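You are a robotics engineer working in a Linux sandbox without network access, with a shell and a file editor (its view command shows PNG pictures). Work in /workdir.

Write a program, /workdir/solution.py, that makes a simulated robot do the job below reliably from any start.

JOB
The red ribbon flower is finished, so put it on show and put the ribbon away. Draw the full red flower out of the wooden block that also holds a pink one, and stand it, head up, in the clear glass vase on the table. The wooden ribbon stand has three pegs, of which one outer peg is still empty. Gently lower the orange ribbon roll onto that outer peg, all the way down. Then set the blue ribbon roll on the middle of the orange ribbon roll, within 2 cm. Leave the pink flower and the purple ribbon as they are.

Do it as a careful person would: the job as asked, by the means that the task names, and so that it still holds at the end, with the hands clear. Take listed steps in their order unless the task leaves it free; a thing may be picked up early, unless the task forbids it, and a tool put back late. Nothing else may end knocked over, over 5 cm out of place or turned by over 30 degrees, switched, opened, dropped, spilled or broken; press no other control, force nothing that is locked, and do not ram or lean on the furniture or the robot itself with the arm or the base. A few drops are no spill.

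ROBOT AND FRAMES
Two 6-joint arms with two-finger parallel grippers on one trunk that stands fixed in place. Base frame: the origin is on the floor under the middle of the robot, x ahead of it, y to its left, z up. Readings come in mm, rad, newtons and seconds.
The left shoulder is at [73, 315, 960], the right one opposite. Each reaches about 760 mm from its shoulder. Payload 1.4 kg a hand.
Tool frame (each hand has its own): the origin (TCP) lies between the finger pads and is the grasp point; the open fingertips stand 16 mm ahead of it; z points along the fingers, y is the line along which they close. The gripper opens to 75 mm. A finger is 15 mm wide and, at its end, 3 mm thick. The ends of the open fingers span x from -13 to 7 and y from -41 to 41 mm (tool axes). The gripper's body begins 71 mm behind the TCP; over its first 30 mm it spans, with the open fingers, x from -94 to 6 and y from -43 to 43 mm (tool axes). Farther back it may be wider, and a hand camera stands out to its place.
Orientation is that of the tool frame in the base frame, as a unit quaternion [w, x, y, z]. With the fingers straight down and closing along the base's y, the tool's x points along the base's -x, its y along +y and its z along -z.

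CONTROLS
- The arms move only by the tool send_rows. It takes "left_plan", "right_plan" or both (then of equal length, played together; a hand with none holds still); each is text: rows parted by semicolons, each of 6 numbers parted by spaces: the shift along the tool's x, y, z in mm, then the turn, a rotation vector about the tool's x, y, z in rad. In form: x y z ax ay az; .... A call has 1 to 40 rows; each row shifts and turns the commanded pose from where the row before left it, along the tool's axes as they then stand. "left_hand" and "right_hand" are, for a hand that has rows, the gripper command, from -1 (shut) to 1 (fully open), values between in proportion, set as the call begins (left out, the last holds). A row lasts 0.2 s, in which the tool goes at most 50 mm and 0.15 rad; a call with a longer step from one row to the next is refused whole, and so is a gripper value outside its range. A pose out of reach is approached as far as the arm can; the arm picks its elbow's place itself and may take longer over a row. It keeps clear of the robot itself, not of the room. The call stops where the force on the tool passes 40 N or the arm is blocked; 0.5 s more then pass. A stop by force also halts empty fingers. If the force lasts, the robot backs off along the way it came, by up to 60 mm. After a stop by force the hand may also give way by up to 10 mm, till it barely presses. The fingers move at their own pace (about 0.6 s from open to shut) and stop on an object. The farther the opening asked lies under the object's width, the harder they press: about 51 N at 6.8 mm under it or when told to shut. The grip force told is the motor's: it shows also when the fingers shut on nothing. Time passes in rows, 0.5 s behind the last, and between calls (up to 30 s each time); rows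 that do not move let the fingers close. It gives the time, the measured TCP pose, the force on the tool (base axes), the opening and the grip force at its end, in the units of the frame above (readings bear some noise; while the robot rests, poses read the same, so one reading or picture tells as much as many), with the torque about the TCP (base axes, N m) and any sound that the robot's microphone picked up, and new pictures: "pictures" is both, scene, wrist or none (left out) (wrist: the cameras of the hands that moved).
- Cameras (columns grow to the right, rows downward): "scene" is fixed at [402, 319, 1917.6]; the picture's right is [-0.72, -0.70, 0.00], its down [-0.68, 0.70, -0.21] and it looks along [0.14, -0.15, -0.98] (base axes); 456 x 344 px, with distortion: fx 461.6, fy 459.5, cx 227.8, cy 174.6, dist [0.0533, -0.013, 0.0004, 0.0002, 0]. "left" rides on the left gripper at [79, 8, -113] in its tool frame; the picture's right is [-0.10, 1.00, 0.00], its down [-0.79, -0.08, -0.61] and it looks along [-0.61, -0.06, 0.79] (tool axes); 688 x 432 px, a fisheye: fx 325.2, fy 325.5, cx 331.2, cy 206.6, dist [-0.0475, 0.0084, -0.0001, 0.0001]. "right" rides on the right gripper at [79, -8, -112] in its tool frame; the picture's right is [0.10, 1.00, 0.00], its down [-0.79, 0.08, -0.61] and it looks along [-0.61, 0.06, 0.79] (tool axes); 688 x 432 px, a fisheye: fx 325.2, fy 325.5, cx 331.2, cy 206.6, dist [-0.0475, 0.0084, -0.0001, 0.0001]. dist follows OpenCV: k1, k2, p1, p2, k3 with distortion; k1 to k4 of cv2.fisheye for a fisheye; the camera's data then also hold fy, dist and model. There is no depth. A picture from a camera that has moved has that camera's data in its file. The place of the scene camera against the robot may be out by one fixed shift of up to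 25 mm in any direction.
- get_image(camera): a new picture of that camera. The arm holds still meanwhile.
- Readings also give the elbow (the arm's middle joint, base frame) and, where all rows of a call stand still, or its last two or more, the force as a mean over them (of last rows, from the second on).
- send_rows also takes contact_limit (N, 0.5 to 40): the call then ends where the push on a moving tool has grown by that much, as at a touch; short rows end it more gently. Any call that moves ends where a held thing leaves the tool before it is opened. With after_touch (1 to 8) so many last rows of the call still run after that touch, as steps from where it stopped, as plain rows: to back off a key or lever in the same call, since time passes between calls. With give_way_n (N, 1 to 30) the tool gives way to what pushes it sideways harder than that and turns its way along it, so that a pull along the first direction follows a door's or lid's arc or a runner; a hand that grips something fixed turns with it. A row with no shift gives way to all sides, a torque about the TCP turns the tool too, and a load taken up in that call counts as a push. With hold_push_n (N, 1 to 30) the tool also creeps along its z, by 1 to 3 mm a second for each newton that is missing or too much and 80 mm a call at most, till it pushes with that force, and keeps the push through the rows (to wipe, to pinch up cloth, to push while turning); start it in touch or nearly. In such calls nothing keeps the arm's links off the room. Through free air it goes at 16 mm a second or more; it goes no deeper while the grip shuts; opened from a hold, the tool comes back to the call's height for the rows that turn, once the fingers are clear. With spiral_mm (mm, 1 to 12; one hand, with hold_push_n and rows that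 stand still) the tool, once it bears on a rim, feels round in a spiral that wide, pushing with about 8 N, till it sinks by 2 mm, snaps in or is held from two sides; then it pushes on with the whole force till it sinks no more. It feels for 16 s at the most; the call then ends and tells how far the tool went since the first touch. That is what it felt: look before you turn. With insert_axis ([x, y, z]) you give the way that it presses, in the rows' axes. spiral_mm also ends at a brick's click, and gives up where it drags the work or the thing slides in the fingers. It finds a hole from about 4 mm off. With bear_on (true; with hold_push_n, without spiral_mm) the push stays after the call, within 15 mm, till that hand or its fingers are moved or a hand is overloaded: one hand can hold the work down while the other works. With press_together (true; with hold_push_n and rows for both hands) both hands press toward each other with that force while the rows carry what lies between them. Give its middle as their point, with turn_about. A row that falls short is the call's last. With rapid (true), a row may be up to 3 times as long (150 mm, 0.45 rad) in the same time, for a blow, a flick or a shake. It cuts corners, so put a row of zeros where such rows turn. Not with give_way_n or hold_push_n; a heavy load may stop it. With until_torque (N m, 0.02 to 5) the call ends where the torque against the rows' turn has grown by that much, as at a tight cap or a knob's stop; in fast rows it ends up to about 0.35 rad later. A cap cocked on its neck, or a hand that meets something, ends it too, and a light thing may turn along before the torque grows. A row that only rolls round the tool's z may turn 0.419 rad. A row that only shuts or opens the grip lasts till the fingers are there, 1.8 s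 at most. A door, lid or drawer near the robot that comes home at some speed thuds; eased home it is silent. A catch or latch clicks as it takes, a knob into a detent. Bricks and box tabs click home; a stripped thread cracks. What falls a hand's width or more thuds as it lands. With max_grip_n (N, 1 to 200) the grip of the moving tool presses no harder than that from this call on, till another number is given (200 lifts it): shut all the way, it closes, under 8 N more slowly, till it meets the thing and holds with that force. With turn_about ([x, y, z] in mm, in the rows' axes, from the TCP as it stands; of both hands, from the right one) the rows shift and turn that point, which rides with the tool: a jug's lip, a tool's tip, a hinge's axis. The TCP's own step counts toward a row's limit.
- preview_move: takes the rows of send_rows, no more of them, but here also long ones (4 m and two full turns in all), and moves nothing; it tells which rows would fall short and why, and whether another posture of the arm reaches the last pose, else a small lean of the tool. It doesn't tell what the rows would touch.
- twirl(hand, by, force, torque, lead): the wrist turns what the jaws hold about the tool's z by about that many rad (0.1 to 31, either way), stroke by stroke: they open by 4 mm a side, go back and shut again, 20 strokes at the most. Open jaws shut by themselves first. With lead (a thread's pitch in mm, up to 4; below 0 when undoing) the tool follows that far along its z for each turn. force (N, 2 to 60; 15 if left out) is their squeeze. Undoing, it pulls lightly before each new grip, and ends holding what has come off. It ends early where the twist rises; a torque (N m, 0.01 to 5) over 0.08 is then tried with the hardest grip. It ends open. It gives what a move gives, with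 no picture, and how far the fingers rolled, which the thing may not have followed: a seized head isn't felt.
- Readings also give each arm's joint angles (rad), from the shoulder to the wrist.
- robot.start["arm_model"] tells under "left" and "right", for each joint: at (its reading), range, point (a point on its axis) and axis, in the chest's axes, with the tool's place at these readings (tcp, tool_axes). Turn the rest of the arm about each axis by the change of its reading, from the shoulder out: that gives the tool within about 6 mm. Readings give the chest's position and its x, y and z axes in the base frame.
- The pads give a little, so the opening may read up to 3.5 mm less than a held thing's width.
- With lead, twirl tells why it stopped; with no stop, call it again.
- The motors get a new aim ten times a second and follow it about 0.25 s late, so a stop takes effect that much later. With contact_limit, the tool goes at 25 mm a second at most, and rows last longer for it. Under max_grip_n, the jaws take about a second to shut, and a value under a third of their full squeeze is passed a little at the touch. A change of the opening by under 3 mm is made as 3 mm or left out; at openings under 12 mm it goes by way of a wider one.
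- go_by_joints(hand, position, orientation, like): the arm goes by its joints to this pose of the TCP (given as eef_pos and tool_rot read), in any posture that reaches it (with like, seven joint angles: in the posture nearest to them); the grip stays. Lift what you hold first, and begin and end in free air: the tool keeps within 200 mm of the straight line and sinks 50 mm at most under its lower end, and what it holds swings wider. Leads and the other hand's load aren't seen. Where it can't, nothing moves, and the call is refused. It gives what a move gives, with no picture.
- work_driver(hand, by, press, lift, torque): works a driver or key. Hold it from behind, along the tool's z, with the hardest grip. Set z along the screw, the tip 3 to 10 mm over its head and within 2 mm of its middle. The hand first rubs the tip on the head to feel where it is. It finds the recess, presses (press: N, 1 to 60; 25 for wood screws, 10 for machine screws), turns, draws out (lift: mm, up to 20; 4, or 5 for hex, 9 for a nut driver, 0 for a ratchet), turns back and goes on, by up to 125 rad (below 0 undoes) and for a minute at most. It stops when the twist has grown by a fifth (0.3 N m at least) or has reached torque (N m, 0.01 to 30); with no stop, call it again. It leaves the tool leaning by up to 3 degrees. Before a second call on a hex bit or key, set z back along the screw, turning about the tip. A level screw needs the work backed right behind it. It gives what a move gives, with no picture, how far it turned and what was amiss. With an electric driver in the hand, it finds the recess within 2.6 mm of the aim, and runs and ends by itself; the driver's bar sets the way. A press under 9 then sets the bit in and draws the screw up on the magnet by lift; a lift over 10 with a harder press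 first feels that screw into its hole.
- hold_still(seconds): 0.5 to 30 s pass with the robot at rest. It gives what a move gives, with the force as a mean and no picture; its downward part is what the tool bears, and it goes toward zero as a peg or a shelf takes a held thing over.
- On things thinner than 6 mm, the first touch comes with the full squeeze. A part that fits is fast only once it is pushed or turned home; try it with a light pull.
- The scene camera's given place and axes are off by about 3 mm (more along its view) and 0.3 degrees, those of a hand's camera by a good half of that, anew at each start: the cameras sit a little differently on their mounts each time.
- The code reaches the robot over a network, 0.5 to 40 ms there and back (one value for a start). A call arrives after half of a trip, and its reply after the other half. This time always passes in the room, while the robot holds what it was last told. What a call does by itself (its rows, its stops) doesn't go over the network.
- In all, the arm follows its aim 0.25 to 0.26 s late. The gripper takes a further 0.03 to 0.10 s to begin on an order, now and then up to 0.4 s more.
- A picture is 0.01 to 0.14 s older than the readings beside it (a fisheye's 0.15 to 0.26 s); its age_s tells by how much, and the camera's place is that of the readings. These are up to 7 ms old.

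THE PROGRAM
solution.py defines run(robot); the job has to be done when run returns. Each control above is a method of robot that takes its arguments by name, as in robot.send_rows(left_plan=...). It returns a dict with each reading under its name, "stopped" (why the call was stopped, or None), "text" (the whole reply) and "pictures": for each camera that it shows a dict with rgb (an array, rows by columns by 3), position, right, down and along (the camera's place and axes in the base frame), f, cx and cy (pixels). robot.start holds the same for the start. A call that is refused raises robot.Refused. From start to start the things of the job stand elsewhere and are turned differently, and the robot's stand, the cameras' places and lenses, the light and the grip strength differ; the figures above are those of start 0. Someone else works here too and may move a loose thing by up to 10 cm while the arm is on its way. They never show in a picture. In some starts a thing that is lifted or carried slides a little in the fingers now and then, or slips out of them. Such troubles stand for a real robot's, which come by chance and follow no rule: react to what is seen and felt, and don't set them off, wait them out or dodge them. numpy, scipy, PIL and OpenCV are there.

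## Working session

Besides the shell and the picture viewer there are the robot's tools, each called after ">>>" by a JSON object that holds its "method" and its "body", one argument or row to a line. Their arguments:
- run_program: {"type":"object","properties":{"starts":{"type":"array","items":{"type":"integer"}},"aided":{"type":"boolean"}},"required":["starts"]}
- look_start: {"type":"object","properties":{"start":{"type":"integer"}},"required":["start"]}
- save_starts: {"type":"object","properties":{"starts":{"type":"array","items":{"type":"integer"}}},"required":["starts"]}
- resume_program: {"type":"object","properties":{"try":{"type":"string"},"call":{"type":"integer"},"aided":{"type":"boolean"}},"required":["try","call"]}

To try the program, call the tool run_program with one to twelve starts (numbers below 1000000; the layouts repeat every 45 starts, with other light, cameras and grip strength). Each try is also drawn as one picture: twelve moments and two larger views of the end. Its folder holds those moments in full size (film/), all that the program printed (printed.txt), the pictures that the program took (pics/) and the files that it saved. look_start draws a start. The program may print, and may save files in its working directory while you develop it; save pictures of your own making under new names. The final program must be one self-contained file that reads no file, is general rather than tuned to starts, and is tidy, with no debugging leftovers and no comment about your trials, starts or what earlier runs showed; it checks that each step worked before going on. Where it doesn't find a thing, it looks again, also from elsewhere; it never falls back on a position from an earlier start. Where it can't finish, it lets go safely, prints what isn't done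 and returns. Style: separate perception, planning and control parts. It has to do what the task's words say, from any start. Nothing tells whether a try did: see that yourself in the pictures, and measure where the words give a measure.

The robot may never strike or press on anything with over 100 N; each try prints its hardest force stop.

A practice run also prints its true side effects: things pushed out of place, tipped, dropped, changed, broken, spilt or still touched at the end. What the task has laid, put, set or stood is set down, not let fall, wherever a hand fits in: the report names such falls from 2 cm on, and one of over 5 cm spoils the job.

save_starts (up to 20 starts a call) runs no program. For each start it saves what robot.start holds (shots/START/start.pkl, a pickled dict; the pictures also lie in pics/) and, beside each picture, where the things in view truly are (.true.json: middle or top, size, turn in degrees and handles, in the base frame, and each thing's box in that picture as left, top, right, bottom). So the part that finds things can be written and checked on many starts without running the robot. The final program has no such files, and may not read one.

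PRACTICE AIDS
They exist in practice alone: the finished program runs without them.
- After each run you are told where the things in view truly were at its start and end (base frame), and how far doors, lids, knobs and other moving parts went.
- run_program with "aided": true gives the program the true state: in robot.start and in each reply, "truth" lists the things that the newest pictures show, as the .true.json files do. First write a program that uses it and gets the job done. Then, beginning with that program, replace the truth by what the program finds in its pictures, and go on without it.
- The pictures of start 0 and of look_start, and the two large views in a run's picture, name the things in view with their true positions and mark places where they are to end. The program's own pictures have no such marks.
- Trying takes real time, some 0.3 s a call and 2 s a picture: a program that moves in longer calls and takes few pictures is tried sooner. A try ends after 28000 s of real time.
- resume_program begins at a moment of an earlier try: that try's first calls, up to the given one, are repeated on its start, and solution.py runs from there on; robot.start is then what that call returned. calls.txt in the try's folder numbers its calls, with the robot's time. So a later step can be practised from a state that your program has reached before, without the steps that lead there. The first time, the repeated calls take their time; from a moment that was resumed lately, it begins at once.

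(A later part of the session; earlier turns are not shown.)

>>> {"method": "run_program", "body": {
  "starts": [9002,9006,9009,9014,9017,9020,9023,9026,9029,9032,9043,9044]
}}

```text
start 9002: the program ran to its end; ended at 198 s after 126 calls; force stops 0; side effects: none; picture: runs/039_start9002/film.png
truly, at the start (base frame, mm): finished flower middle [621.0, 330.0, 868.0], turned -90.0 degrees; glass vase middle [641.0, 175.0, 825.0], turned -75.0 degrees; ribbon roll middle [458.0, -218.0, 772.0], turned -93.0 degrees; third ribbon stand peg top [630.0, -115.0, 776.0], turned -90.0 degrees; ribbon roll middle [496.0, 25.0, 772.0], turned 95.0 degrees; glued petal middle [439.0, 333.0, 954.0], its own corners [[446.0, 341.0, 949.0], [431.0, 343.0, 963.0], [429.0, 326.0, 962.0], [445.0, 324.0, 949.0]], 84% lying open; glued petal middle [451.0, 306.0, 954.0], its own corners [[448.0, 316.0, 948.0], [439.0, 304.0, 963.0], [453.0, 294.0, 963.0], [462.0, 308.0, 950.0]], 82% lying open; ribbon end middle [483.0, -219.0, 773.0], its own corners [[464.0, -245.0, 760.0], [475.0, -188.0, 760.0], [475.0, -188.0, 785.0], [464.0, -245.0, 785.0]], 16% lying open; glued petal middle [455.0, 356.0, 954.0], its own corners [[465.0, 353.0, 949.0], [458.0, 368.0, 962.0], [443.0, 361.0, 962.0], [450.0, 346.0, 949.0]], 84% lying open; glued petal middle [476.0, 304.0, 955.0], its own corners [[466.0, 307.0, 950.0], [471.0, 292.0, 964.0], [487.0, 298.0, 965.0], [482.0, 313.0, 951.0]], 81% lying open; glued petal middle [466.0, 350.0, 966.0], its own corners [[474.0, 347.0, 959.0], [473.0, 353.0, 979.0], [457.0, 353.0, 978.0], [458.0, 346.0, 958.0]], 42% lying open; glued petal middle [483.0, 353.0, 955.0], its own corners [[486.0, 342.0, 951.0], [495.0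, 355.0, 965.0], [482.0, 365.0, 964.0], [473.0, 352.0, 950.0]], 78% lying open; glued petal middle [486.0, 330.0, 967.0], its own corners [[483.0, 322.0, 959.0], [489.0, 322.0, 979.0], [488.0, 338.0, 979.0], [483.0, 338.0, 959.0]], 37% lying open; glued petal middle [495.0, 326.0, 956.0], its own corners [[487.0, 319.0, 950.0], [502.0, 317.0, 965.0], [504.0, 333.0, 966.0], [490.0, 335.0, 950.0]], 80% lying open; flower stand middle [550.0, 330.0, 785.0], turned -90.0 degrees; glued petal middle [589.0, 334.0, 954.0], its own corners [[596.0, 341.0, 949.0], [581.0, 343.0, 963.0], [579.0, 327.0, 962.0], [595.0, 325.0, 949.0]], 83% lying open
truly, at the end (base frame, mm): finished flower middle [657.0, 176.0, 858.0], turned -41.0 degrees; glass vase middle [641.0, 175.0, 825.0], turned -74.0 degrees; ribbon roll middle [630.0, -117.0, 788.0], turned -53.0 degrees; third ribbon stand peg top [630.0, -115.0, 776.0], turned -90.0 degrees; ribbon roll middle [630.0, -116.0, 813.0], turned 125.0 degrees; glued petal middle [439.0, 333.0, 954.0], its own corners [[446.0, 341.0, 949.0], [431.0, 343.0, 963.0], [429.0, 326.0, 962.0], [445.0, 324.0, 949.0]], 85% lying open; glued petal middle [454.0, 356.0, 954.0], its own corners [[465.0, 353.0, 949.0], [458.0, 368.0, 962.0], [443.0, 361.0, 962.0], [450.0, 346.0, 949.0]], 85% lying open; glued petal middle [466.0, 350.0, 966.0], its own corners [[474.0, 347.0, 959.0], [473.0, 353.0, 979.0], [457.0, 352.0, 978.0], [458.0, 346.0, 958.0]], 42% lying open; glued petal middle [451.0, 306.0, 954.0], its own corners [[448.0, 316.0, 948.0], [439.0, 304.0, 963.0], [453.0, 294.0, 963.0], [462.0, 308.0, 950.0]], 83% lying open; glued petal middle [483.0, 353.0, 955.0], its own corners [[486.0, 342.0, 951.0], [495.0, 355.0, 965.0], [481.0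, 365.0, 964.0], [473.0, 352.0, 950.0]], 78% lying open; glued petal middle [465.0, 311.0, 966.0], its own corners [[457.0, 314.0, 958.0], [456.0, 308.0, 978.0], [472.0, 307.0, 979.0], [474.0, 313.0, 959.0]], 39% lying open; glued petal middle [486.0, 330.0, 967.0], its own corners [[483.0, 322.0, 959.0], [489.0, 322.0, 979.0], [488.0, 338.0, 979.0], [483.0, 338.0, 959.0]], 37% lying open; finished flower middle [471.0, 330.0, 868.0], turned -90.0 degrees; glued petal middle [476.0, 304.0, 955.0], its own corners [[466.0, 307.0, 950.0], [471.0, 292.0, 964.0], [487.0, 298.0, 965.0], [482.0, 313.0, 951.0]], 81% lying open; glued petal middle [495.0, 326.0, 956.0], its own corners [[487.0, 319.0, 950.0], [502.0, 317.0, 965.0], [504.0, 333.0, 966.0], [490.0, 335.0, 950.0]], 80% lying open; flower stand middle [550.0, 330.0, 785.0], turned -90.0 degrees

start 9006: the program ran to its end; ended at 213 s after 141 calls; force stops 0; side effects: none; picture: runs/039_start9006/film.png
truly, at the start (base frame, mm): finished flower middle [671.0, 380.0, 868.0], turned -90.0 degrees; glass vase middle [524.0, 219.0, 825.0], turned 127.0 degrees; ribbon roll middle [577.0, -138.0, 772.0], turned -9.0 degrees; third ribbon stand peg top [680.0, -65.0, 776.0], turned -90.0 degrees; ribbon roll middle [591.0, 74.0, 772.0], turned -2.0 degrees; glued petal middle [505.0, 406.0, 954.0], its own corners [[515.0, 403.0, 949.0], [508.0, 418.0, 962.0], [493.0, 411.0, 962.0], [500.0, 396.0, 949.0]], 84% lying open; glued petal middle [489.0, 383.0, 954.0], its own corners [[496.0, 391.0, 949.0], [481.0, 393.0, 963.0], [479.0, 376.0, 962.0], [495.0, 374.0, 949.0]], 84% lying open; ribbon end middle [580.0, -114.0, 773.0], its own corners [[605.0, -135.0, 760.0], [549.0, -118.0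, 760.0], [548.0, -118.0, 785.0], [605.0, -135.0, 785.0]], 16% lying open; glued petal middle [496.0, 380.0, 965.0], its own corners [[500.0, 388.0, 958.0], [493.0, 388.0, 977.0], [493.0, 372.0, 977.0], [500.0, 372.0, 958.0]], 44% lying open; glued petal middle [516.0, 400.0, 966.0], its own corners [[524.0, 397.0, 959.0], [523.0, 403.0, 979.0], [507.0, 403.0, 978.0], [508.0, 396.0, 958.0]], 42% lying open; finished flower middle [521.0, 380.0, 868.0], turned -90.0 degrees; glued petal middle [533.0, 403.0, 955.0], its own corners [[536.0, 392.0, 951.0], [545.0, 405.0, 965.0], [532.0, 415.0, 964.0], [523.0, 402.0, 950.0]], 78% lying open; glued petal middle [501.0, 356.0, 954.0], its own corners [[498.0, 366.0, 948.0], [489.0, 354.0, 963.0], [503.0, 344.0, 963.0], [512.0, 358.0, 950.0]], 82% lying open; glued petal middle [515.0, 361.0, 966.0], its own corners [[507.0, 364.0, 958.0], [506.0, 358.0, 978.0], [522.0, 357.0, 979.0], [524.0, 363.0, 959.0]], 38% lying open; glued petal middle [536.0, 380.0, 967.0], its own corners [[533.0, 372.0, 959.0], [539.0, 372.0, 979.0], [538.0, 388.0, 979.0], [533.0, 388.0, 959.0]], 37% lying open; glued petal middle [545.0, 376.0, 956.0], its own corners [[537.0, 369.0, 950.0], [552.0, 367.0, 965.0], [554.0, 383.0, 966.0], [540.0, 385.0, 950.0]], 80% lying open
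truly, at the end (base frame, mm): finished flower middle [537.0, 228.0, 858.0], turned -16.0 degrees; glass vase middle [524.0, 219.0, 825.0], turned 127.0 degrees; ribbon roll middle [680.0, -65.0, 788.0], turned -70.0 degrees; third ribbon stand peg top [679.0, -66.0, 776.0], turned -90.0 degrees; ribbon roll middle [680.0, -67.0, 813.0], turned -16.0 degrees; glued petal middle [488.0, 383.0, 954.0], its own corners [[496.0, 391.0, 949.0], [480.0, 392.0, 963.0], [478.0, 376.0, 962.0], [494.0, 374.0, 949.0]], 86% lying open; glued petal middle [496.0, 380.0, 965.0], its own corners [[499.0, 388.0, 958.0], [493.0, 388.0, 977.0], [492.0, 372.0, 977.0], [499.0, 371.0, 958.0]], 43% lying open; glued petal middle [504.0, 406.0, 954.0], its own corners [[515.0, 403.0, 949.0], [507.0, 417.0, 962.0], [492.0, 410.0, 962.0], [500.0, 396.0, 949.0]], 83% lying open; glued petal middle [515.0, 399.0, 966.0], its own corners [[524.0, 396.0, 959.0], [523.0, 402.0, 979.0], [506.0, 402.0, 978.0], [507.0, 396.0, 958.0]], 42% lying open; glued petal middle [501.0, 356.0, 954.0], its own corners [[497.0, 366.0, 948.0], [489.0, 353.0, 963.0], [502.0, 344.0, 963.0], [512.0, 357.0, 950.0]], 84% lying open; glued petal middle [514.0, 360.0, 966.0], its own corners [[507.0, 364.0, 958.0], [505.0, 358.0, 978.0], [522.0, 357.0, 979.0], [523.0, 363.0, 959.0]], 38% lying open; glued petal middle [533.0, 402.0, 956.0], its own corners [[536.0, 392.0, 951.0], [545.0, 405.0, 965.0], [531.0, 414.0, 964.0], [523.0, 402.0, 950.0]], 78% lying open; glued petal middle [535.0, 380.0, 967.0], its own corners [[532.0, 371.0, 959.0], [538.0, 371.0, 979.0], [538.0, 388.0, 979.0], [532.0, 388.0, 959.0]], 37% lying open; glued petal middle [526.0, 353.0, 955.0], its own corners [[516.0, 357.0, 950.0], [520.0,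 342.0, 964.0], [536.0, 348.0, 965.0], [531.0, 362.0, 951.0]], 80% lying open; finished flower middle [520.0, 380.0, 868.0], turned -90.0 degrees; glued petal middle [544.0, 376.0, 956.0], its own corners [[537.0, 368.0, 950.0], [551.0, 366.0, 965.0], [553.0, 383.0, 966.0], [539.0, 385.0, 950.0]], 80% lying open

start 9009: the program ran to its end; ended at 205 s after 139 calls; force stops 0; side effects: none; picture: runs/039_start9009/film.png
truly, at the start (base frame, mm): finished flower middle [671.0, 280.0, 868.0], turned -90.0 degrees; glass vase middle [531.0, 92.0, 825.0], turned 10.0 degrees; ribbon roll middle [539.0, -279.0, 772.0], turned -99.0 degrees; third ribbon stand peg top [680.0, -165.0, 776.0], turned -90.0 degrees; ribbon roll middle [580.0, -87.0, 772.0], turned 179.0 degrees; glued petal middle [489.0, 283.0, 954.0], its own corners [[496.0, 291.0, 949.0], [481.0, 293.0, 963.0], [479.0, 276.0, 962.0], [495.0, 274.0, 949.0]], 84% lying open; ribbon end middle [563.0, -282.0, 773.0], its own corners [[542.0, -307.0, 760.0], [559.0, -250.0, 760.0], [559.0, -250.0, 785.0], [542.0, -307.0, 785.0]], 16% lying open; glued petal middle [496.0, 280.0, 965.0], its own corners [[500.0, 288.0, 958.0], [493.0, 288.0, 977.0], [493.0, 272.0, 977.0], [500.0, 272.0, 958.0]], 44% lying open; glued petal middle [505.0, 306.0, 954.0], its own corners [[515.0, 303.0, 949.0], [508.0, 318.0, 962.0], [493.0, 311.0, 962.0], [500.0, 296.0, 949.0]], 84% lying open; glued petal middle [501.0, 256.0, 954.0], its own corners [[498.0, 266.0, 948.0], [489.0, 254.0, 963.0], [503.0, 244.0, 963.0], [512.0, 258.0, 950.0]], 82% lying open; finished flower middle [521.0, 280.0, 868.0], turned -90.0 degrees; glued petal middle [516.0, 300.0, 966.0], its own corners [[524.0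, 297.0, 959.0], [523.0, 303.0, 979.0], [507.0, 303.0, 978.0], [508.0, 296.0, 958.0]], 42% lying open; glued petal middle [526.0, 254.0, 955.0], its own corners [[516.0, 257.0, 950.0], [521.0, 242.0, 964.0], [537.0, 248.0, 965.0], [532.0, 263.0, 951.0]], 81% lying open; glued petal middle [533.0, 303.0, 955.0], its own corners [[536.0, 292.0, 951.0], [545.0, 305.0, 965.0], [532.0, 315.0, 964.0], [523.0, 302.0, 950.0]], 78% lying open; glued petal middle [536.0, 280.0, 967.0], its own corners [[533.0, 272.0, 959.0], [539.0, 272.0, 979.0], [538.0, 288.0, 979.0], [533.0, 288.0, 959.0]], 37% lying open; glued petal middle [545.0, 276.0, 956.0], its own corners [[537.0, 269.0, 950.0], [552.0, 267.0, 965.0], [554.0, 283.0, 966.0], [540.0, 285.0, 950.0]], 80% lying open
truly, at the end (base frame, mm): finished flower middle [544.0, 82.0, 858.0], turned -70.0 degrees; glass vase middle [531.0, 92.0, 825.0], turned 10.0 degrees; ribbon roll middle [681.0, -164.0, 788.0], turned -89.0 degrees; third ribbon stand peg top [680.0, -165.0, 776.0], turned -90.0 degrees; ribbon roll middle [681.0, -166.0, 813.0], turned 163.0 degrees; glued petal middle [505.0, 306.0, 954.0], its own corners [[515.0, 303.0, 949.0], [508.0, 318.0, 962.0], [493.0, 311.0, 962.0], [500.0, 296.0, 949.0]], 85% lying open; glued petal middle [489.0, 283.0, 954.0], its own corners [[496.0, 291.0, 949.0], [481.0, 293.0, 963.0], [479.0, 276.0, 962.0], [495.0, 274.0, 949.0]], 84% lying open; glued petal middle [496.0, 280.0, 965.0], its own corners [[500.0, 288.0, 958.0], [493.0, 288.0, 977.0], [493.0, 272.0, 977.0], [500.0, 272.0, 958.0]], 44% lying open; glued petal middle [516.0, 300.0, 966.0], its own corners [[524.0, 297.0, 959.0], [523.0, 303.0, 979.0], [507.0, 303.0, 978.0], [508.0, 296.0, 958.0]], 42%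 lying open; glued petal middle [533.0, 303.0, 955.0], its own corners [[536.0, 292.0, 951.0], [545.0, 305.0, 965.0], [532.0, 315.0, 964.0], [523.0, 302.0, 950.0]], 78% lying open; glued petal middle [501.0, 256.0, 954.0], its own corners [[498.0, 266.0, 948.0], [489.0, 254.0, 963.0], [503.0, 244.0, 963.0], [512.0, 258.0, 950.0]], 82% lying open; glued petal middle [536.0, 280.0, 967.0], its own corners [[533.0, 272.0, 959.0], [539.0, 272.0, 979.0], [538.0, 288.0, 979.0], [533.0, 288.0, 959.0]], 37% lying open; finished flower middle [521.0, 280.0, 868.0], turned -90.0 degrees; glued petal middle [526.0, 254.0, 955.0], its own corners [[516.0, 257.0, 950.0], [521.0, 242.0, 964.0], [537.0, 248.0, 965.0], [532.0, 263.0, 951.0]], 81% lying open; glued petal middle [545.0, 276.0, 956.0], its own corners [[537.0, 269.0, 950.0], [552.0, 267.0, 965.0], [554.0, 283.0, 966.0], [540.0, 285.0, 950.0]], 80% lying open

start 9014: the program ran to its end; ended at 214 s after 143 calls; force stops 0; side effects: none; picture: runs/039_start9014/film.png
truly, at the start (base frame, mm): finished flower middle [671.0, 280.0, 868.0], turned -90.0 degrees; glass vase middle [581.0, 121.0, 825.0], turned 31.0 degrees; ribbon roll middle [548.0, -244.0, 772.0], turned -43.0 degrees; third ribbon stand peg top [680.0, -165.0, 776.0], turned -90.0 degrees; ribbon roll middle [549.0, -55.0, 772.0], turned 32.0 degrees; glued petal middle [489.0, 283.0, 954.0], its own corners [[496.0, 291.0, 949.0], [481.0, 293.0, 963.0], [479.0, 276.0, 962.0], [495.0, 274.0, 949.0]], 84% lying open; glued petal middle [496.0, 280.0, 965.0], its own corners [[500.0, 288.0, 958.0], [493.0, 288.0, 977.0], [493.0, 272.0, 977.0], [500.0, 272.0, 958.0]], 44% lying open; glued petal middle [505.0, 306.0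, 954.0], its own corners [[515.0, 303.0, 949.0], [508.0, 318.0, 962.0], [493.0, 311.0, 962.0], [500.0, 296.0, 949.0]], 84% lying open; glued petal middle [501.0, 256.0, 954.0], its own corners [[498.0, 266.0, 948.0], [489.0, 254.0, 963.0], [503.0, 244.0, 963.0], [512.0, 258.0, 950.0]], 82% lying open; finished flower middle [521.0, 280.0, 868.0], turned -90.0 degrees; ribbon end middle [564.0, -225.0, 773.0], its own corners [[573.0, -257.0, 760.0], [535.0, -211.0, 760.0], [535.0, -211.0, 785.0], [573.0, -257.0, 785.0]], 15% lying open; glued petal middle [516.0, 300.0, 966.0], its own corners [[524.0, 297.0, 959.0], [523.0, 303.0, 979.0], [507.0, 303.0, 978.0], [508.0, 296.0, 958.0]], 42% lying open; glued petal middle [515.0, 261.0, 966.0], its own corners [[507.0, 264.0, 958.0], [506.0, 258.0, 978.0], [522.0, 257.0, 979.0], [524.0, 263.0, 959.0]], 38% lying open; glued petal middle [526.0, 254.0, 955.0], its own corners [[516.0, 257.0, 950.0], [521.0, 242.0, 964.0], [537.0, 248.0, 965.0], [532.0, 263.0, 951.0]], 81% lying open; glued petal middle [533.0, 303.0, 955.0], its own corners [[536.0, 292.0, 951.0], [545.0, 305.0, 965.0], [532.0, 315.0, 964.0], [523.0, 302.0, 950.0]], 78% lying open; glued petal middle [536.0, 280.0, 967.0], its own corners [[533.0, 272.0, 959.0], [539.0, 272.0, 979.0], [538.0, 288.0, 979.0], [533.0, 288.0, 959.0]], 37% lying open
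truly, at the end (base frame, mm): finished flower middle [598.0, 123.0, 858.0], turned -53.0 degrees; glass vase middle [581.0, 121.0, 825.0], turned 31.0 degrees; ribbon roll middle [683.0, -165.0, 788.0], turned -82.0 degrees; third ribbon stand peg top [682.0, -165.0, 776.0], turned -90.0 degrees; ribbon roll middle [682.0, -166.0, 813.0], turned -4.0 degrees; glued petal middle [489.0, 283.0, 954.0], its own corners [[496.0, 291.0, 949.0], [481.0, 293.0, 963.0], [478.0, 276.0, 962.0], [495.0, 274.0, 949.0]], 85% lying open; glued petal middle [504.0, 306.0, 954.0], its own corners [[515.0, 303.0, 949.0], [508.0, 318.0, 962.0], [493.0, 311.0, 962.0], [500.0, 296.0, 949.0]], 86% lying open; glued petal middle [496.0, 280.0, 965.0], its own corners [[500.0, 288.0, 958.0], [493.0, 288.0, 977.0], [493.0, 272.0, 977.0], [500.0, 272.0, 958.0]], 44% lying open; glued petal middle [516.0, 300.0, 966.0], its own corners [[524.0, 297.0, 959.0], [523.0, 303.0, 979.0], [507.0, 302.0, 978.0], [508.0, 296.0, 958.0]], 41% lying open; glued petal middle [533.0, 303.0, 955.0], its own corners [[536.0, 292.0, 951.0], [545.0, 305.0, 965.0], [531.0, 314.0, 964.0], [523.0, 302.0, 950.0]], 77% lying open; glued petal middle [501.0, 256.0, 954.0], its own corners [[498.0, 266.0, 948.0], [489.0, 254.0, 963.0], [503.0, 244.0, 963.0], [512.0, 258.0, 950.0]], 83% lying open; glued petal middle [515.0, 261.0, 966.0], its own corners [[507.0, 264.0, 958.0], [506.0, 258.0, 978.0], [522.0, 257.0, 979.0], [524.0, 263.0, 959.0]], 39% lying open; glued petal middle [535.0, 280.0, 967.0], its own corners [[533.0, 272.0, 959.0], [538.0, 272.0, 979.0], [538.0, 288.0, 979.0], [533.0, 288.0, 959.0]], 37% lying open; finished flower middle [520.0, 280.0, 868.0], turned -90.0 degrees; glued petal middle [526.0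, 254.0, 955.0], its own corners [[516.0, 257.0, 950.0], [521.0, 242.0, 964.0], [536.0, 248.0, 965.0], [532.0, 263.0, 951.0]], 81% lying open; glued petal middle [544.0, 276.0, 956.0], its own corners [[537.0, 269.0, 950.0], [552.0, 267.0, 965.0], [554.0, 283.0, 966.0], [540.0, 285.0, 950.0]], 80% lying open

start 9017: the program ran to its end; ended at 197 s after 138 calls; force stops 0; side effects: none; picture: runs/039_start9017/film.png
truly, at the start (base frame, mm): finished flower middle [521.0, 330.0, 868.0], turned -90.0 degrees; glass vase middle [471.0, 213.0, 825.0], turned -50.0 degrees; ribbon roll middle [448.0, -258.0, 772.0], turned 60.0 degrees; third ribbon stand peg top [530.0, -115.0, 776.0], turned -90.0 degrees; ribbon roll middle [383.0, -93.0, 772.0], turned -94.0 degrees; ribbon end middle [426.0, -246.0, 773.0], its own corners [[455.0, -231.0, 760.0], [419.0, -278.0, 760.0], [419.0, -278.0, 785.0], [455.0, -231.0, 785.0]], 15% lying open; glued petal middle [355.0, 356.0, 954.0], its own corners [[365.0, 353.0, 949.0], [358.0, 368.0, 962.0], [343.0, 361.0, 962.0], [350.0, 346.0, 949.0]], 84% lying open; glued petal middle [383.0, 353.0, 955.0], its own corners [[386.0, 342.0, 951.0], [395.0, 355.0, 965.0], [382.0, 365.0, 964.0], [373.0, 352.0, 950.0]], 78% lying open; glued petal middle [366.0, 350.0, 966.0], its own corners [[374.0, 347.0, 959.0], [373.0, 353.0, 979.0], [357.0, 353.0, 978.0], [358.0, 346.0, 958.0]], 42% lying open; finished flower middle [371.0, 330.0, 868.0], turned -90.0 degrees; glued petal middle [339.0, 333.0, 954.0], its own corners [[346.0, 341.0, 949.0], [331.0, 343.0, 963.0], [329.0, 326.0, 962.0], [345.0, 324.0, 949.0]], 84% lying open; glued petal middle [346.0, 330.0, 965.0], its own corners [[350.0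, 338.0, 958.0], [343.0, 338.0, 977.0], [343.0, 322.0, 977.0], [350.0, 322.0, 958.0]], 44% lying open; ribbon end middle [399.0, -116.0, 773.0], its own corners [[381.0, -122.0, 760.0], [414.0, -105.0, 760.0], [414.0, -105.0, 785.0], [381.0, -122.0, 785.0]], 17% lying open; glued petal middle [386.0, 330.0, 967.0], its own corners [[383.0, 322.0, 959.0], [389.0, 322.0, 979.0], [388.0, 338.0, 979.0], [383.0, 338.0, 959.0]], 37% lying open; glued petal middle [395.0, 326.0, 956.0], its own corners [[387.0, 319.0, 950.0], [402.0, 317.0, 965.0], [404.0, 333.0, 966.0], [390.0, 335.0, 950.0]], 80% lying open; glued petal middle [351.0, 306.0, 954.0], its own corners [[348.0, 316.0, 948.0], [339.0, 304.0, 963.0], [353.0, 294.0, 963.0], [362.0, 308.0, 950.0]], 82% lying open
truly, at the end (base frame, mm): finished flower middle [488.0, 215.0, 858.0], turned -4.0 degrees; glass vase middle [471.0, 213.0, 825.0], turned -50.0 degrees; ribbon roll middle [531.0, -116.0, 788.0], turned 114.0 degrees; third ribbon stand peg top [530.0, -116.0, 776.0], turned -90.0 degrees; ribbon roll middle [530.0, -115.0, 813.0], turned -62.0 degrees; glued petal middle [354.0, 356.0, 954.0], its own corners [[365.0, 353.0, 949.0], [357.0, 368.0, 962.0], [342.0, 361.0, 962.0], [350.0, 346.0, 949.0]], 83% lying open; glued petal middle [338.0, 333.0, 954.0], its own corners [[346.0, 341.0, 949.0], [330.0, 343.0, 962.0], [328.0, 326.0, 962.0], [344.0, 324.0, 949.0]], 83% lying open; glued petal middle [365.0, 350.0, 966.0], its own corners [[374.0, 347.0, 959.0], [373.0, 353.0, 979.0], [356.0, 353.0, 978.0], [357.0, 346.0, 958.0]], 43% lying open; glued petal middle [346.0, 330.0, 965.0], its own corners [[349.0, 338.0, 958.0], [342.0, 338.0, 977.0], [342.0, 322.0, 977.0], [349.0, 322.0, 958.0]],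 44% lying open; glued petal middle [383.0, 353.0, 955.0], its own corners [[386.0, 342.0, 951.0], [394.0, 355.0, 965.0], [381.0, 364.0, 964.0], [372.0, 352.0, 950.0]], 78% lying open; glued petal middle [350.0, 306.0, 954.0], its own corners [[347.0, 316.0, 948.0], [338.0, 304.0, 963.0], [352.0, 294.0, 963.0], [361.0, 308.0, 950.0]], 83% lying open; glued petal middle [385.0, 330.0, 967.0], its own corners [[382.0, 322.0, 959.0], [388.0, 322.0, 979.0], [387.0, 338.0, 979.0], [382.0, 338.0, 959.0]], 39% lying open; glued petal middle [364.0, 311.0, 966.0], its own corners [[356.0, 314.0, 958.0], [355.0, 308.0, 978.0], [372.0, 307.0, 979.0], [373.0, 313.0, 959.0]], 37% lying open; glued petal middle [394.0, 326.0, 956.0], its own corners [[387.0, 319.0, 950.0], [401.0, 317.0, 965.0], [403.0, 333.0, 966.0], [389.0, 335.0, 950.0]], 77% lying open; finished flower middle [370.0, 330.0, 868.0], turned -90.0 degrees; glued petal middle [375.0, 304.0, 956.0], its own corners [[366.0, 307.0, 950.0], [370.0, 292.0, 964.0], [386.0, 298.0, 965.0], [381.0, 313.0, 951.0]], 80% lying open

start 9020: the program ran to its end; ended at 195 s after 135 calls; force stops 0; side effects: none; picture: runs/039_start9020/film.png
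truly, at the start (base frame, mm): finished flower middle [571.0, 180.0, 868.0], turned -90.0 degrees; glass vase middle [429.0, -37.0, 825.0], turned -77.0 degrees; ribbon roll middle [481.0, -284.0, 772.0], turned -101.0 degrees; third ribbon stand peg top [580.0, -265.0, 776.0], turned -90.0 degrees; ribbon roll middle [437.0, -181.0, 772.0], turned -41.0 degrees; glued petal middle [405.0, 206.0, 954.0], its own corners [[415.0, 203.0, 949.0], [408.0, 218.0, 962.0], [393.0, 211.0, 962.0], [400.0, 196.0, 949.0]], 84% lying open; finished flower middle [421.0, 180.0, 868.0], turned -90.0 degrees; glued petal middle [433.0, 203.0, 955.0], its own corners [[436.0, 192.0, 951.0], [445.0, 205.0, 965.0], [432.0, 215.0, 964.0], [423.0, 202.0, 950.0]], 78% lying open; glued petal middle [416.0, 200.0, 966.0], its own corners [[424.0, 197.0, 959.0], [423.0, 203.0, 979.0], [407.0, 203.0, 978.0], [408.0, 196.0, 958.0]], 42% lying open; glued petal middle [389.0, 183.0, 954.0], its own corners [[396.0, 191.0, 949.0], [381.0, 193.0, 963.0], [379.0, 176.0, 962.0], [395.0, 174.0, 949.0]], 84% lying open; glued petal middle [396.0, 180.0, 965.0], its own corners [[400.0, 188.0, 958.0], [393.0, 188.0, 977.0], [393.0, 172.0, 977.0], [400.0, 172.0, 958.0]], 44% lying open; glued petal middle [436.0, 180.0, 967.0], its own corners [[433.0, 172.0, 959.0], [439.0, 172.0, 979.0], [438.0, 188.0, 979.0], [433.0, 188.0, 959.0]], 37% lying open; glued petal middle [445.0, 176.0, 956.0], its own corners [[437.0, 169.0, 950.0], [452.0, 167.0, 965.0], [454.0, 183.0, 966.0], [440.0, 185.0, 950.0]], 80% lying open; ribbon end middle [505.0, -288.0, 773.0], its own corners [[483.0, -312.0, 760.0], [502.0, -256.0, 760.0], [502.0, -256.0, 785.0], [483.0, -312.0, 785.0]], 16% lying open; glued petal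 middle [401.0, 156.0, 954.0], its own corners [[398.0, 166.0, 948.0], [389.0, 154.0, 963.0], [403.0, 144.0, 963.0], [412.0, 158.0, 950.0]], 82% lying open; glued petal middle [415.0, 161.0, 966.0], its own corners [[407.0, 164.0, 958.0], [406.0, 158.0, 978.0], [422.0, 157.0, 979.0], [424.0, 163.0, 959.0]], 38% lying open
truly, at the end (base frame, mm): finished flower middle [442.0, -47.0, 858.0], turned -45.0 degrees; glass vase middle [429.0, -37.0, 825.0], turned -77.0 degrees; ribbon roll middle [581.0, -265.0, 788.0], turned -60.0 degrees; third ribbon stand peg top [581.0, -265.0, 776.0], turned -90.0 degrees; ribbon roll middle [581.0, -266.0, 813.0], turned -11.0 degrees; glued petal middle [404.0, 206.0, 954.0], its own corners [[415.0, 203.0, 949.0], [408.0, 218.0, 962.0], [393.0, 211.0, 962.0], [400.0, 196.0, 949.0]], 85% lying open; glued petal middle [416.0, 200.0, 966.0], its own corners [[424.0, 197.0, 959.0], [423.0, 203.0, 979.0], [407.0, 203.0, 978.0], [408.0, 196.0, 958.0]], 42% lying open; glued petal middle [389.0, 183.0, 954.0], its own corners [[396.0, 191.0, 949.0], [381.0, 193.0, 963.0], [378.0, 176.0, 962.0], [395.0, 174.0, 949.0]], 85% lying open; glued petal middle [396.0, 180.0, 965.0], its own corners [[400.0, 188.0, 958.0], [393.0, 188.0, 977.0], [393.0, 172.0, 977.0], [400.0, 172.0, 958.0]], 44% lying open; glued petal middle [433.0, 203.0, 955.0], its own corners [[436.0, 192.0, 951.0], [445.0, 205.0, 965.0], [431.0, 215.0, 964.0], [423.0, 202.0, 950.0]], 78% lying open; glued petal middle [436.0, 180.0, 967.0], its own corners [[433.0, 172.0, 959.0], [439.0, 172.0, 979.0], [438.0, 188.0, 979.0], [433.0, 188.0, 959.0]], 38% lying open; glued petal middle [401.0, 156.0, 954.0], its own corners [[398.0, 166.0, 948.0], [389.0, 154.0, 963.0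], [403.0, 144.0, 963.0], [412.0, 158.0, 950.0]], 82% lying open; glued petal middle [415.0, 161.0, 966.0], its own corners [[407.0, 164.0, 958.0], [406.0, 158.0, 978.0], [422.0, 157.0, 979.0], [424.0, 163.0, 959.0]], 39% lying open; finished flower middle [421.0, 180.0, 868.0], turned -90.0 degrees; glued petal middle [445.0, 176.0, 956.0], its own corners [[437.0, 169.0, 950.0], [452.0, 167.0, 965.0], [454.0, 183.0, 966.0], [440.0, 185.0, 950.0]], 80% lying open; glued petal middle [426.0, 154.0, 955.0], its own corners [[416.0, 157.0, 950.0], [421.0, 142.0, 964.0], [437.0, 148.0, 965.0], [432.0, 163.0, 951.0]], 81% lying open

start 9023: the program ran to its end; ended at 225 s after 152 calls; force stops 0; side effects: none; picture: runs/039_start9023/film.png
truly, at the start (base frame, mm): finished flower middle [571.0, 280.0, 868.0], turned -90.0 degrees; glass vase middle [458.0, 150.0, 825.0], turned -41.0 degrees; ribbon roll middle [455.0, -204.0, 772.0], turned 15.0 degrees; third ribbon stand peg top [580.0, -165.0, 776.0], turned -90.0 degrees; ribbon roll middle [486.0, -85.0, 772.0], turned 22.0 degrees; glued petal middle [405.0, 306.0, 954.0], its own corners [[416.0, 303.0, 949.0], [408.0, 318.0, 962.0], [393.0, 311.0, 962.0], [400.0, 297.0, 949.0]], 87% lying open; finished flower middle [421.0, 280.0, 868.0], turned -91.0 degrees; glued petal middle [434.0, 303.0, 955.0], its own corners [[436.0, 292.0, 951.0], [445.0, 305.0, 965.0], [432.0, 315.0, 964.0], [423.0, 303.0, 950.0]], 78% lying open; glued petal middle [416.0, 300.0, 966.0], its own corners [[425.0, 297.0, 959.0], [424.0, 303.0, 979.0], [407.0, 303.0, 978.0], [408.0, 297.0, 958.0]], 41% lying open; glued petal middle [389.0, 284.0, 954.0], its own corners [[396.0, 291.0, 949.0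], [381.0, 293.0, 963.0], [379.0, 277.0, 962.0], [395.0, 275.0, 949.0]], 84% lying open; glued petal middle [397.0, 281.0, 965.0], its own corners [[400.0, 289.0, 958.0], [393.0, 289.0, 977.0], [393.0, 272.0, 977.0], [400.0, 272.0, 958.0]], 43% lying open; glued petal middle [436.0, 280.0, 967.0], its own corners [[433.0, 272.0, 959.0], [439.0, 272.0, 979.0], [438.0, 289.0, 979.0], [433.0, 289.0, 959.0]], 37% lying open; glued petal middle [445.0, 276.0, 956.0], its own corners [[437.0, 269.0, 950.0], [452.0, 267.0, 965.0], [454.0, 283.0, 966.0], [440.0, 285.0, 950.0]], 80% lying open; glued petal middle [401.0, 257.0, 954.0], its own corners [[398.0, 267.0, 948.0], [389.0, 254.0, 963.0], [402.0, 245.0, 963.0], [412.0, 258.0, 950.0]], 83% lying open; glued petal middle [415.0, 261.0, 966.0], its own corners [[407.0, 265.0, 958.0], [406.0, 259.0, 978.0], [422.0, 258.0, 979.0], [424.0, 263.0, 959.0]], 40% lying open; ribbon end middle [448.0, -180.0, 773.0], its own corners [[479.0, -190.0, 760.0], [421.0, -197.0, 760.0], [421.0, -197.0, 785.0], [479.0, -190.0, 785.0]], 16% lying open
truly, at the end (base frame, mm): finished flower middle [474.0, 155.0, 858.0], turned 3.0 degrees; glass vase middle [458.0, 150.0, 825.0], turned -41.0 degrees; ribbon roll middle [581.0, -166.0, 788.0], turned 90.0 degrees; third ribbon stand peg top [580.0, -165.0, 776.0], turned -90.0 degrees; ribbon roll middle [581.0, -166.0, 814.0], turned 20.0 degrees; glued petal middle [405.0, 306.0, 954.0], its own corners [[416.0, 303.0, 949.0], [408.0, 318.0, 962.0], [393.0, 311.0, 962.0], [400.0, 297.0, 949.0]], 85% lying open; glued petal middle [389.0, 284.0, 954.0], its own corners [[396.0, 291.0, 949.0], [381.0, 293.0, 963.0], [379.0, 277.0, 962.0], [395.0, 275.0, 949.0]], 84% lying open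; glued petal middle [416.0, 300.0, 966.0], its own corners [[425.0, 297.0, 959.0], [424.0, 303.0, 979.0], [407.0, 303.0, 978.0], [408.0, 297.0, 958.0]], 41% lying open; glued petal middle [397.0, 281.0, 965.0], its own corners [[400.0, 289.0, 958.0], [393.0, 289.0, 977.0], [393.0, 272.0, 977.0], [400.0, 272.0, 958.0]], 42% lying open; glued petal middle [434.0, 303.0, 955.0], its own corners [[436.0, 292.0, 951.0], [445.0, 305.0, 965.0], [432.0, 315.0, 964.0], [423.0, 303.0, 950.0]], 78% lying open; glued petal middle [401.0, 257.0, 954.0], its own corners [[398.0, 267.0, 948.0], [389.0, 254.0, 963.0], [402.0, 245.0, 963.0], [412.0, 258.0, 950.0]], 82% lying open; glued petal middle [415.0, 261.0, 966.0], its own corners [[407.0, 265.0, 958.0], [406.0, 259.0, 978.0], [422.0, 258.0, 979.0], [424.0, 263.0, 959.0]], 40% lying open; glued petal middle [436.0, 280.0, 967.0], its own corners [[433.0, 272.0, 959.0], [439.0, 272.0, 979.0], [438.0, 289.0, 979.0], [433.0, 289.0, 959.0]], 37% lying open; finished flower middle [421.0, 280.0, 868.0], turned -91.0 degrees; glued petal middle [445.0, 276.0, 956.0], its own corners [[437.0, 269.0, 950.0], [452.0, 267.0, 965.0], [454.0, 283.0, 966.0], [440.0, 285.0, 950.0]], 80% lying open; glued petal middle [426.0, 254.0, 956.0], its own corners [[416.0, 258.0, 950.0], [421.0, 243.0, 964.0], [436.0, 249.0, 965.0], [432.0, 263.0, 951.0]], 82% lying open

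start 9026: the program ran to its end; ended at 335 s after 202 calls; force stops 0; side effects: none; picture: runs/039_start9026/film.png
truly, at the start (base frame, mm): finished flower middle [671.0, 380.0, 868.0], turned -90.0 degrees; glass vase middle [572.0, 154.0, 825.0], turned -28.0 degrees; ribbon roll middle [529.0, -185.0, 772.0], turned 151.0 degrees; third ribbon stand peg top [680.0, -65.0, 776.0], turned -90.0 degrees; ribbon roll middle [564.0, 27.0, 772.0], turned 167.0 degrees; ribbon end middle [518.0, -207.0, 773.0], its own corners [[502.0, -179.0, 760.0], [549.0, -214.0, 760.0], [549.0, -214.0, 785.0], [502.0, -179.0, 785.0]], 16% lying open; glued petal middle [505.0, 406.0, 954.0], its own corners [[515.0, 403.0, 949.0], [508.0, 418.0, 962.0], [493.0, 411.0, 962.0], [500.0, 396.0, 949.0]], 84% lying open; glued petal middle [489.0, 383.0, 954.0], its own corners [[496.0, 391.0, 949.0], [481.0, 393.0, 963.0], [479.0, 376.0, 962.0], [495.0, 374.0, 949.0]], 84% lying open; glued petal middle [496.0, 380.0, 965.0], its own corners [[500.0, 388.0, 958.0], [493.0, 388.0, 977.0], [493.0, 372.0, 977.0], [500.0, 372.0, 958.0]], 44% lying open; glued petal middle [516.0, 400.0, 966.0], its own corners [[524.0, 397.0, 959.0], [523.0, 403.0, 979.0], [507.0, 403.0, 978.0], [508.0, 396.0, 958.0]], 42% lying open; finished flower middle [521.0, 380.0, 868.0], turned -90.0 degrees; glued petal middle [533.0, 403.0, 955.0], its own corners [[536.0, 392.0, 951.0], [545.0, 405.0, 965.0], [532.0, 415.0, 964.0], [523.0, 402.0, 950.0]], 78% lying open; glued petal middle [501.0, 356.0, 954.0], its own corners [[498.0, 366.0, 948.0], [489.0, 354.0, 963.0], [503.0, 344.0, 963.0], [512.0, 358.0, 950.0]], 82% lying open; glued petal middle [515.0, 361.0, 966.0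], its own corners [[507.0, 364.0, 958.0], [506.0, 358.0, 978.0], [522.0, 357.0, 979.0], [524.0, 363.0, 959.0]], 38% lying open; glued petal middle [536.0, 380.0, 967.0], its own corners [[533.0, 372.0, 959.0], [539.0, 372.0, 979.0], [538.0, 388.0, 979.0], [533.0, 388.0, 959.0]], 37% lying open; glued petal middle [545.0, 376.0, 956.0], its own corners [[537.0, 369.0, 950.0], [552.0, 367.0, 965.0], [554.0, 383.0, 966.0], [540.0, 385.0, 950.0]], 80% lying open
truly, at the end (base frame, mm): finished flower middle [587.0, 148.0, 858.0], turned -53.0 degrees; glass vase middle [572.0, 154.0, 825.0], turned -28.0 degrees; ribbon roll middle [683.0, -66.0, 788.0], turned 113.0 degrees; third ribbon stand peg top [682.0, -65.0, 776.0], turned -90.0 degrees; ribbon roll middle [683.0, -65.0, 813.0], turned 154.0 degrees; glued petal middle [489.0, 383.0, 954.0], its own corners [[496.0, 391.0, 949.0], [481.0, 393.0, 963.0], [478.0, 376.0, 962.0], [495.0, 374.0, 949.0]], 84% lying open; glued petal middle [496.0, 380.0, 965.0], its own corners [[500.0, 388.0, 958.0], [493.0, 388.0, 977.0], [493.0, 372.0, 977.0], [500.0, 372.0, 958.0]], 44% lying open; glued petal middle [504.0, 406.0, 954.0], its own corners [[515.0, 403.0, 949.0], [508.0, 418.0, 962.0], [493.0, 411.0, 962.0], [500.0, 396.0, 949.0]], 86% lying open; glued petal middle [516.0, 400.0, 966.0], its own corners [[524.0, 397.0, 959.0], [523.0, 403.0, 979.0], [507.0, 402.0, 978.0], [508.0, 396.0, 958.0]], 42% lying open; glued petal middle [501.0, 356.0, 954.0], its own corners [[498.0, 366.0, 948.0], [489.0, 354.0, 963.0], [503.0, 344.0, 963.0], [512.0, 358.0, 950.0]], 83% lying open; glued petal middle [515.0, 361.0, 966.0], its own corners [[507.0, 364.0, 958.0], [506.0, 358.0, 978.0], [522.0, 357.0, 979.0], [524.0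, 363.0, 959.0]], 39% lying open; glued petal middle [533.0, 403.0, 955.0], its own corners [[536.0, 392.0, 951.0], [545.0, 405.0, 965.0], [531.0, 415.0, 964.0], [523.0, 402.0, 950.0]], 78% lying open; glued petal middle [536.0, 380.0, 967.0], its own corners [[533.0, 372.0, 959.0], [539.0, 372.0, 979.0], [538.0, 388.0, 979.0], [533.0, 388.0, 959.0]], 37% lying open; glued petal middle [526.0, 354.0, 955.0], its own corners [[516.0, 357.0, 950.0], [521.0, 342.0, 964.0], [536.0, 348.0, 965.0], [532.0, 363.0, 951.0]], 81% lying open; finished flower middle [520.0, 380.0, 868.0], turned -90.0 degrees; glued petal middle [544.0, 376.0, 956.0], its own corners [[537.0, 369.0, 950.0], [552.0, 367.0, 965.0], [554.0, 383.0, 966.0], [540.0, 385.0, 950.0]], 80% lying open
Trouble: the orange roll is not seen well in the fingers

start 9029: the program ran to its end; ended at 201 s after 131 calls; force stops 0; side effects: none; picture: runs/039_start9029/film.png
truly, at the start (base frame, mm): finished flower middle [521.0, 330.0, 868.0], turned -90.0 degrees; glass vase middle [561.0, 200.0, 825.0], turned 169.0 degrees; ribbon roll middle [393.0, -98.0, 772.0], turned 65.0 degrees; third ribbon stand peg top [530.0, -115.0, 776.0], turned -90.0 degrees; ribbon roll middle [364.0, 1.0, 772.0], turned -162.0 degrees; glued petal middle [355.0, 356.0, 954.0], its own corners [[365.0, 353.0, 949.0], [358.0, 368.0, 962.0], [343.0, 361.0, 962.0], [350.0, 346.0, 949.0]], 84% lying open; glued petal middle [366.0, 350.0, 966.0], its own corners [[374.0, 347.0, 959.0], [373.0, 353.0, 979.0], [357.0, 353.0, 978.0], [358.0, 346.0, 958.0]], 42% lying open; glued petal middle [383.0, 353.0, 955.0], its own corners [[386.0, 342.0, 951.0], [395.0, 355.0, 965.0], [382.0, 365.0, 964.0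], [373.0, 352.0, 950.0]], 78% lying open; ribbon end middle [370.0, -88.0, 773.0], its own corners [[398.0, -70.0, 760.0], [366.0, -120.0, 760.0], [366.0, -120.0, 785.0], [398.0, -70.0, 785.0]], 16% lying open; glued petal middle [339.0, 333.0, 954.0], its own corners [[346.0, 341.0, 949.0], [331.0, 343.0, 963.0], [329.0, 326.0, 962.0], [345.0, 324.0, 949.0]], 84% lying open; finished flower middle [371.0, 330.0, 868.0], turned -90.0 degrees; glued petal middle [346.0, 330.0, 965.0], its own corners [[350.0, 338.0, 958.0], [343.0, 338.0, 977.0], [343.0, 322.0, 977.0], [350.0, 322.0, 958.0]], 44% lying open; glued petal middle [386.0, 330.0, 967.0], its own corners [[383.0, 322.0, 959.0], [389.0, 322.0, 979.0], [388.0, 338.0, 979.0], [383.0, 338.0, 959.0]], 37% lying open; glued petal middle [395.0, 326.0, 956.0], its own corners [[387.0, 319.0, 950.0], [402.0, 317.0, 965.0], [404.0, 333.0, 966.0], [390.0, 335.0, 950.0]], 80% lying open; sponge middle [645.0, -280.0, 776.0]; glued petal middle [351.0, 306.0, 954.0], its own corners [[348.0, 316.0, 948.0], [339.0, 304.0, 963.0], [353.0, 294.0, 963.0], [362.0, 308.0, 950.0]], 82% lying open
truly, at the end (base frame, mm): finished flower middle [577.0, 205.0, 858.0], turned -17.0 degrees; glass vase middle [561.0, 200.0, 825.0], turned 169.0 degrees; ribbon roll middle [530.0, -117.0, 788.0], turned 62.0 degrees; third ribbon stand peg top [529.0, -116.0, 776.0], turned -90.0 degrees; ribbon roll middle [529.0, -116.0, 813.0], turned -165.0 degrees; glued petal middle [355.0, 356.0, 954.0], its own corners [[365.0, 353.0, 949.0], [358.0, 368.0, 962.0], [343.0, 361.0, 962.0], [350.0, 346.0, 949.0]], 85% lying open; glued petal middle [339.0, 333.0, 954.0], its own corners [[346.0, 341.0, 949.0], [331.0, 343.0, 963.0], [329.0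, 326.0, 962.0], [345.0, 324.0, 949.0]], 84% lying open; glued petal middle [366.0, 350.0, 966.0], its own corners [[374.0, 347.0, 959.0], [373.0, 353.0, 979.0], [357.0, 353.0, 978.0], [358.0, 346.0, 958.0]], 42% lying open; glued petal middle [346.0, 330.0, 965.0], its own corners [[350.0, 338.0, 958.0], [343.0, 338.0, 977.0], [343.0, 322.0, 977.0], [350.0, 322.0, 958.0]], 44% lying open; glued petal middle [383.0, 353.0, 955.0], its own corners [[386.0, 342.0, 951.0], [395.0, 355.0, 965.0], [382.0, 365.0, 964.0], [373.0, 352.0, 950.0]], 78% lying open; glued petal middle [351.0, 306.0, 954.0], its own corners [[348.0, 316.0, 948.0], [339.0, 304.0, 963.0], [353.0, 294.0, 963.0], [362.0, 308.0, 950.0]], 82% lying open; glued petal middle [386.0, 330.0, 967.0], its own corners [[383.0, 322.0, 959.0], [389.0, 322.0, 979.0], [388.0, 338.0, 979.0], [383.0, 338.0, 959.0]], 37% lying open; glued petal middle [365.0, 311.0, 966.0], its own corners [[357.0, 314.0, 958.0], [356.0, 308.0, 978.0], [372.0, 307.0, 979.0], [374.0, 313.0, 959.0]], 38% lying open; glued petal middle [395.0, 326.0, 956.0], its own corners [[387.0, 319.0, 950.0], [402.0, 317.0, 965.0], [404.0, 333.0, 966.0], [390.0, 335.0, 950.0]], 80% lying open; finished flower middle [371.0, 330.0, 868.0], turned -90.0 degrees; glued petal middle [376.0, 304.0, 955.0], its own corners [[366.0, 307.0, 950.0], [371.0, 292.0, 964.0], [387.0, 298.0, 965.0], [382.0, 313.0, 951.0]], 81% lying open

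start 9032: the program ran to its end; ended at 205 s after 143 calls; force stops 0; side effects: none; picture: runs/039_start9032/film.png
truly, at the start (base frame, mm): finished flower middle [521.0, 330.0, 868.0], turned -90.0 degrees; glass vase middle [450.0, 166.0, 825.0], turned 52.0 degrees; ribbon roll middle [417.0, -149.0, 772.0], turned 101.0 degrees; third ribbon stand peg top [530.0, -115.0, 776.0], turned -90.0 degrees; ribbon roll middle [402.0, 0.0, 772.0], turned 6.0 degrees; finished flower middle [371.0, 330.0, 868.0], turned -90.0 degrees; glued petal middle [355.0, 356.0, 954.0], its own corners [[365.0, 353.0, 949.0], [358.0, 368.0, 962.0], [343.0, 361.0, 962.0], [350.0, 346.0, 949.0]], 84% lying open; glued petal middle [383.0, 353.0, 955.0], its own corners [[386.0, 342.0, 951.0], [395.0, 355.0, 965.0], [382.0, 365.0, 964.0], [373.0, 352.0, 950.0]], 78% lying open; glued petal middle [366.0, 350.0, 966.0], its own corners [[374.0, 347.0, 959.0], [373.0, 353.0, 979.0], [357.0, 353.0, 978.0], [358.0, 346.0, 958.0]], 42% lying open; glued petal middle [339.0, 333.0, 954.0], its own corners [[346.0, 341.0, 949.0], [331.0, 343.0, 963.0], [329.0, 326.0, 962.0], [345.0, 324.0, 949.0]], 84% lying open; glued petal middle [395.0, 326.0, 956.0], its own corners [[387.0, 319.0, 950.0], [402.0, 317.0, 965.0], [404.0, 333.0, 966.0], [390.0, 335.0, 950.0]], 80% lying open; glued petal middle [386.0, 330.0, 967.0], its own corners [[383.0, 322.0, 959.0], [389.0, 322.0, 979.0], [388.0, 338.0, 979.0], [383.0, 338.0, 959.0]], 37% lying open; glued petal middle [347.0, 330.0, 965.0], its own corners [[350.0, 338.0, 958.0], [343.0, 338.0, 977.0], [343.0, 322.0, 977.0], [350.0, 322.0, 958.0]], 44% lying open; glued petal middle [351.0, 306.0, 954.0], its own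 corners [[348.0, 316.0, 948.0], [339.0, 304.0, 963.0], [353.0, 294.0, 963.0], [362.0, 308.0, 950.0]], 82% lying open; glued petal middle [376.0, 304.0, 955.0], its own corners [[366.0, 307.0, 950.0], [371.0, 292.0, 964.0], [387.0, 298.0, 965.0], [382.0, 313.0, 951.0]], 81% lying open; flower stand middle [450.0, 330.0, 785.0], turned -90.0 degrees
truly, at the end (base frame, mm): finished flower middle [463.0, 175.0, 858.0], turned -18.0 degrees; glass vase middle [450.0, 166.0, 825.0], turned 52.0 degrees; ribbon roll middle [532.0, -116.0, 788.0], turned 115.0 degrees; third ribbon stand peg top [530.0, -115.0, 776.0], turned -90.0 degrees; ribbon roll middle [530.0, -116.0, 813.0], turned 7.0 degrees; glued petal middle [354.0, 356.0, 954.0], its own corners [[365.0, 353.0, 949.0], [358.0, 368.0, 962.0], [343.0, 361.0, 962.0], [350.0, 346.0, 949.0]], 85% lying open; glued petal middle [339.0, 333.0, 954.0], its own corners [[346.0, 341.0, 949.0], [331.0, 343.0, 963.0], [328.0, 326.0, 962.0], [344.0, 324.0, 949.0]], 86% lying open; glued petal middle [366.0, 350.0, 966.0], its own corners [[374.0, 347.0, 959.0], [373.0, 353.0, 979.0], [357.0, 352.0, 978.0], [358.0, 346.0, 958.0]], 41% lying open; glued petal middle [346.0, 330.0, 965.0], its own corners [[350.0, 338.0, 958.0], [343.0, 338.0, 977.0], [343.0, 322.0, 977.0], [350.0, 322.0, 958.0]], 44% lying open; glued petal middle [383.0, 352.0, 955.0], its own corners [[386.0, 342.0, 951.0], [395.0, 355.0, 965.0], [381.0, 364.0, 964.0], [373.0, 352.0, 950.0]], 78% lying open; glued petal middle [351.0, 306.0, 954.0], its own corners [[348.0, 316.0, 948.0], [339.0, 304.0, 963.0], [353.0, 294.0, 963.0], [362.0, 308.0, 950.0]], 83% lying open; glued petal middle [385.0, 330.0, 967.0], its own corners [[382.0, 322.0, 959.0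], [388.0, 322.0, 979.0], [388.0, 338.0, 979.0], [383.0, 338.0, 959.0]], 36% lying open; glued petal middle [365.0, 311.0, 966.0], its own corners [[357.0, 314.0, 958.0], [356.0, 308.0, 978.0], [372.0, 307.0, 979.0], [374.0, 313.0, 959.0]], 39% lying open; glued petal middle [394.0, 326.0, 956.0], its own corners [[387.0, 319.0, 950.0], [402.0, 317.0, 965.0], [403.0, 333.0, 966.0], [390.0, 335.0, 950.0]], 79% lying open; glued petal middle [376.0, 304.0, 955.0], its own corners [[366.0, 307.0, 950.0], [371.0, 292.0, 964.0], [386.0, 298.0, 965.0], [382.0, 313.0, 951.0]], 81% lying open; finished flower middle [370.0, 330.0, 868.0], turned -90.0 degrees

start 9043: the program ran to its end; ended at 195 s after 135 calls; force stops 0; side effects: none; picture: runs/039_start9043/film.png
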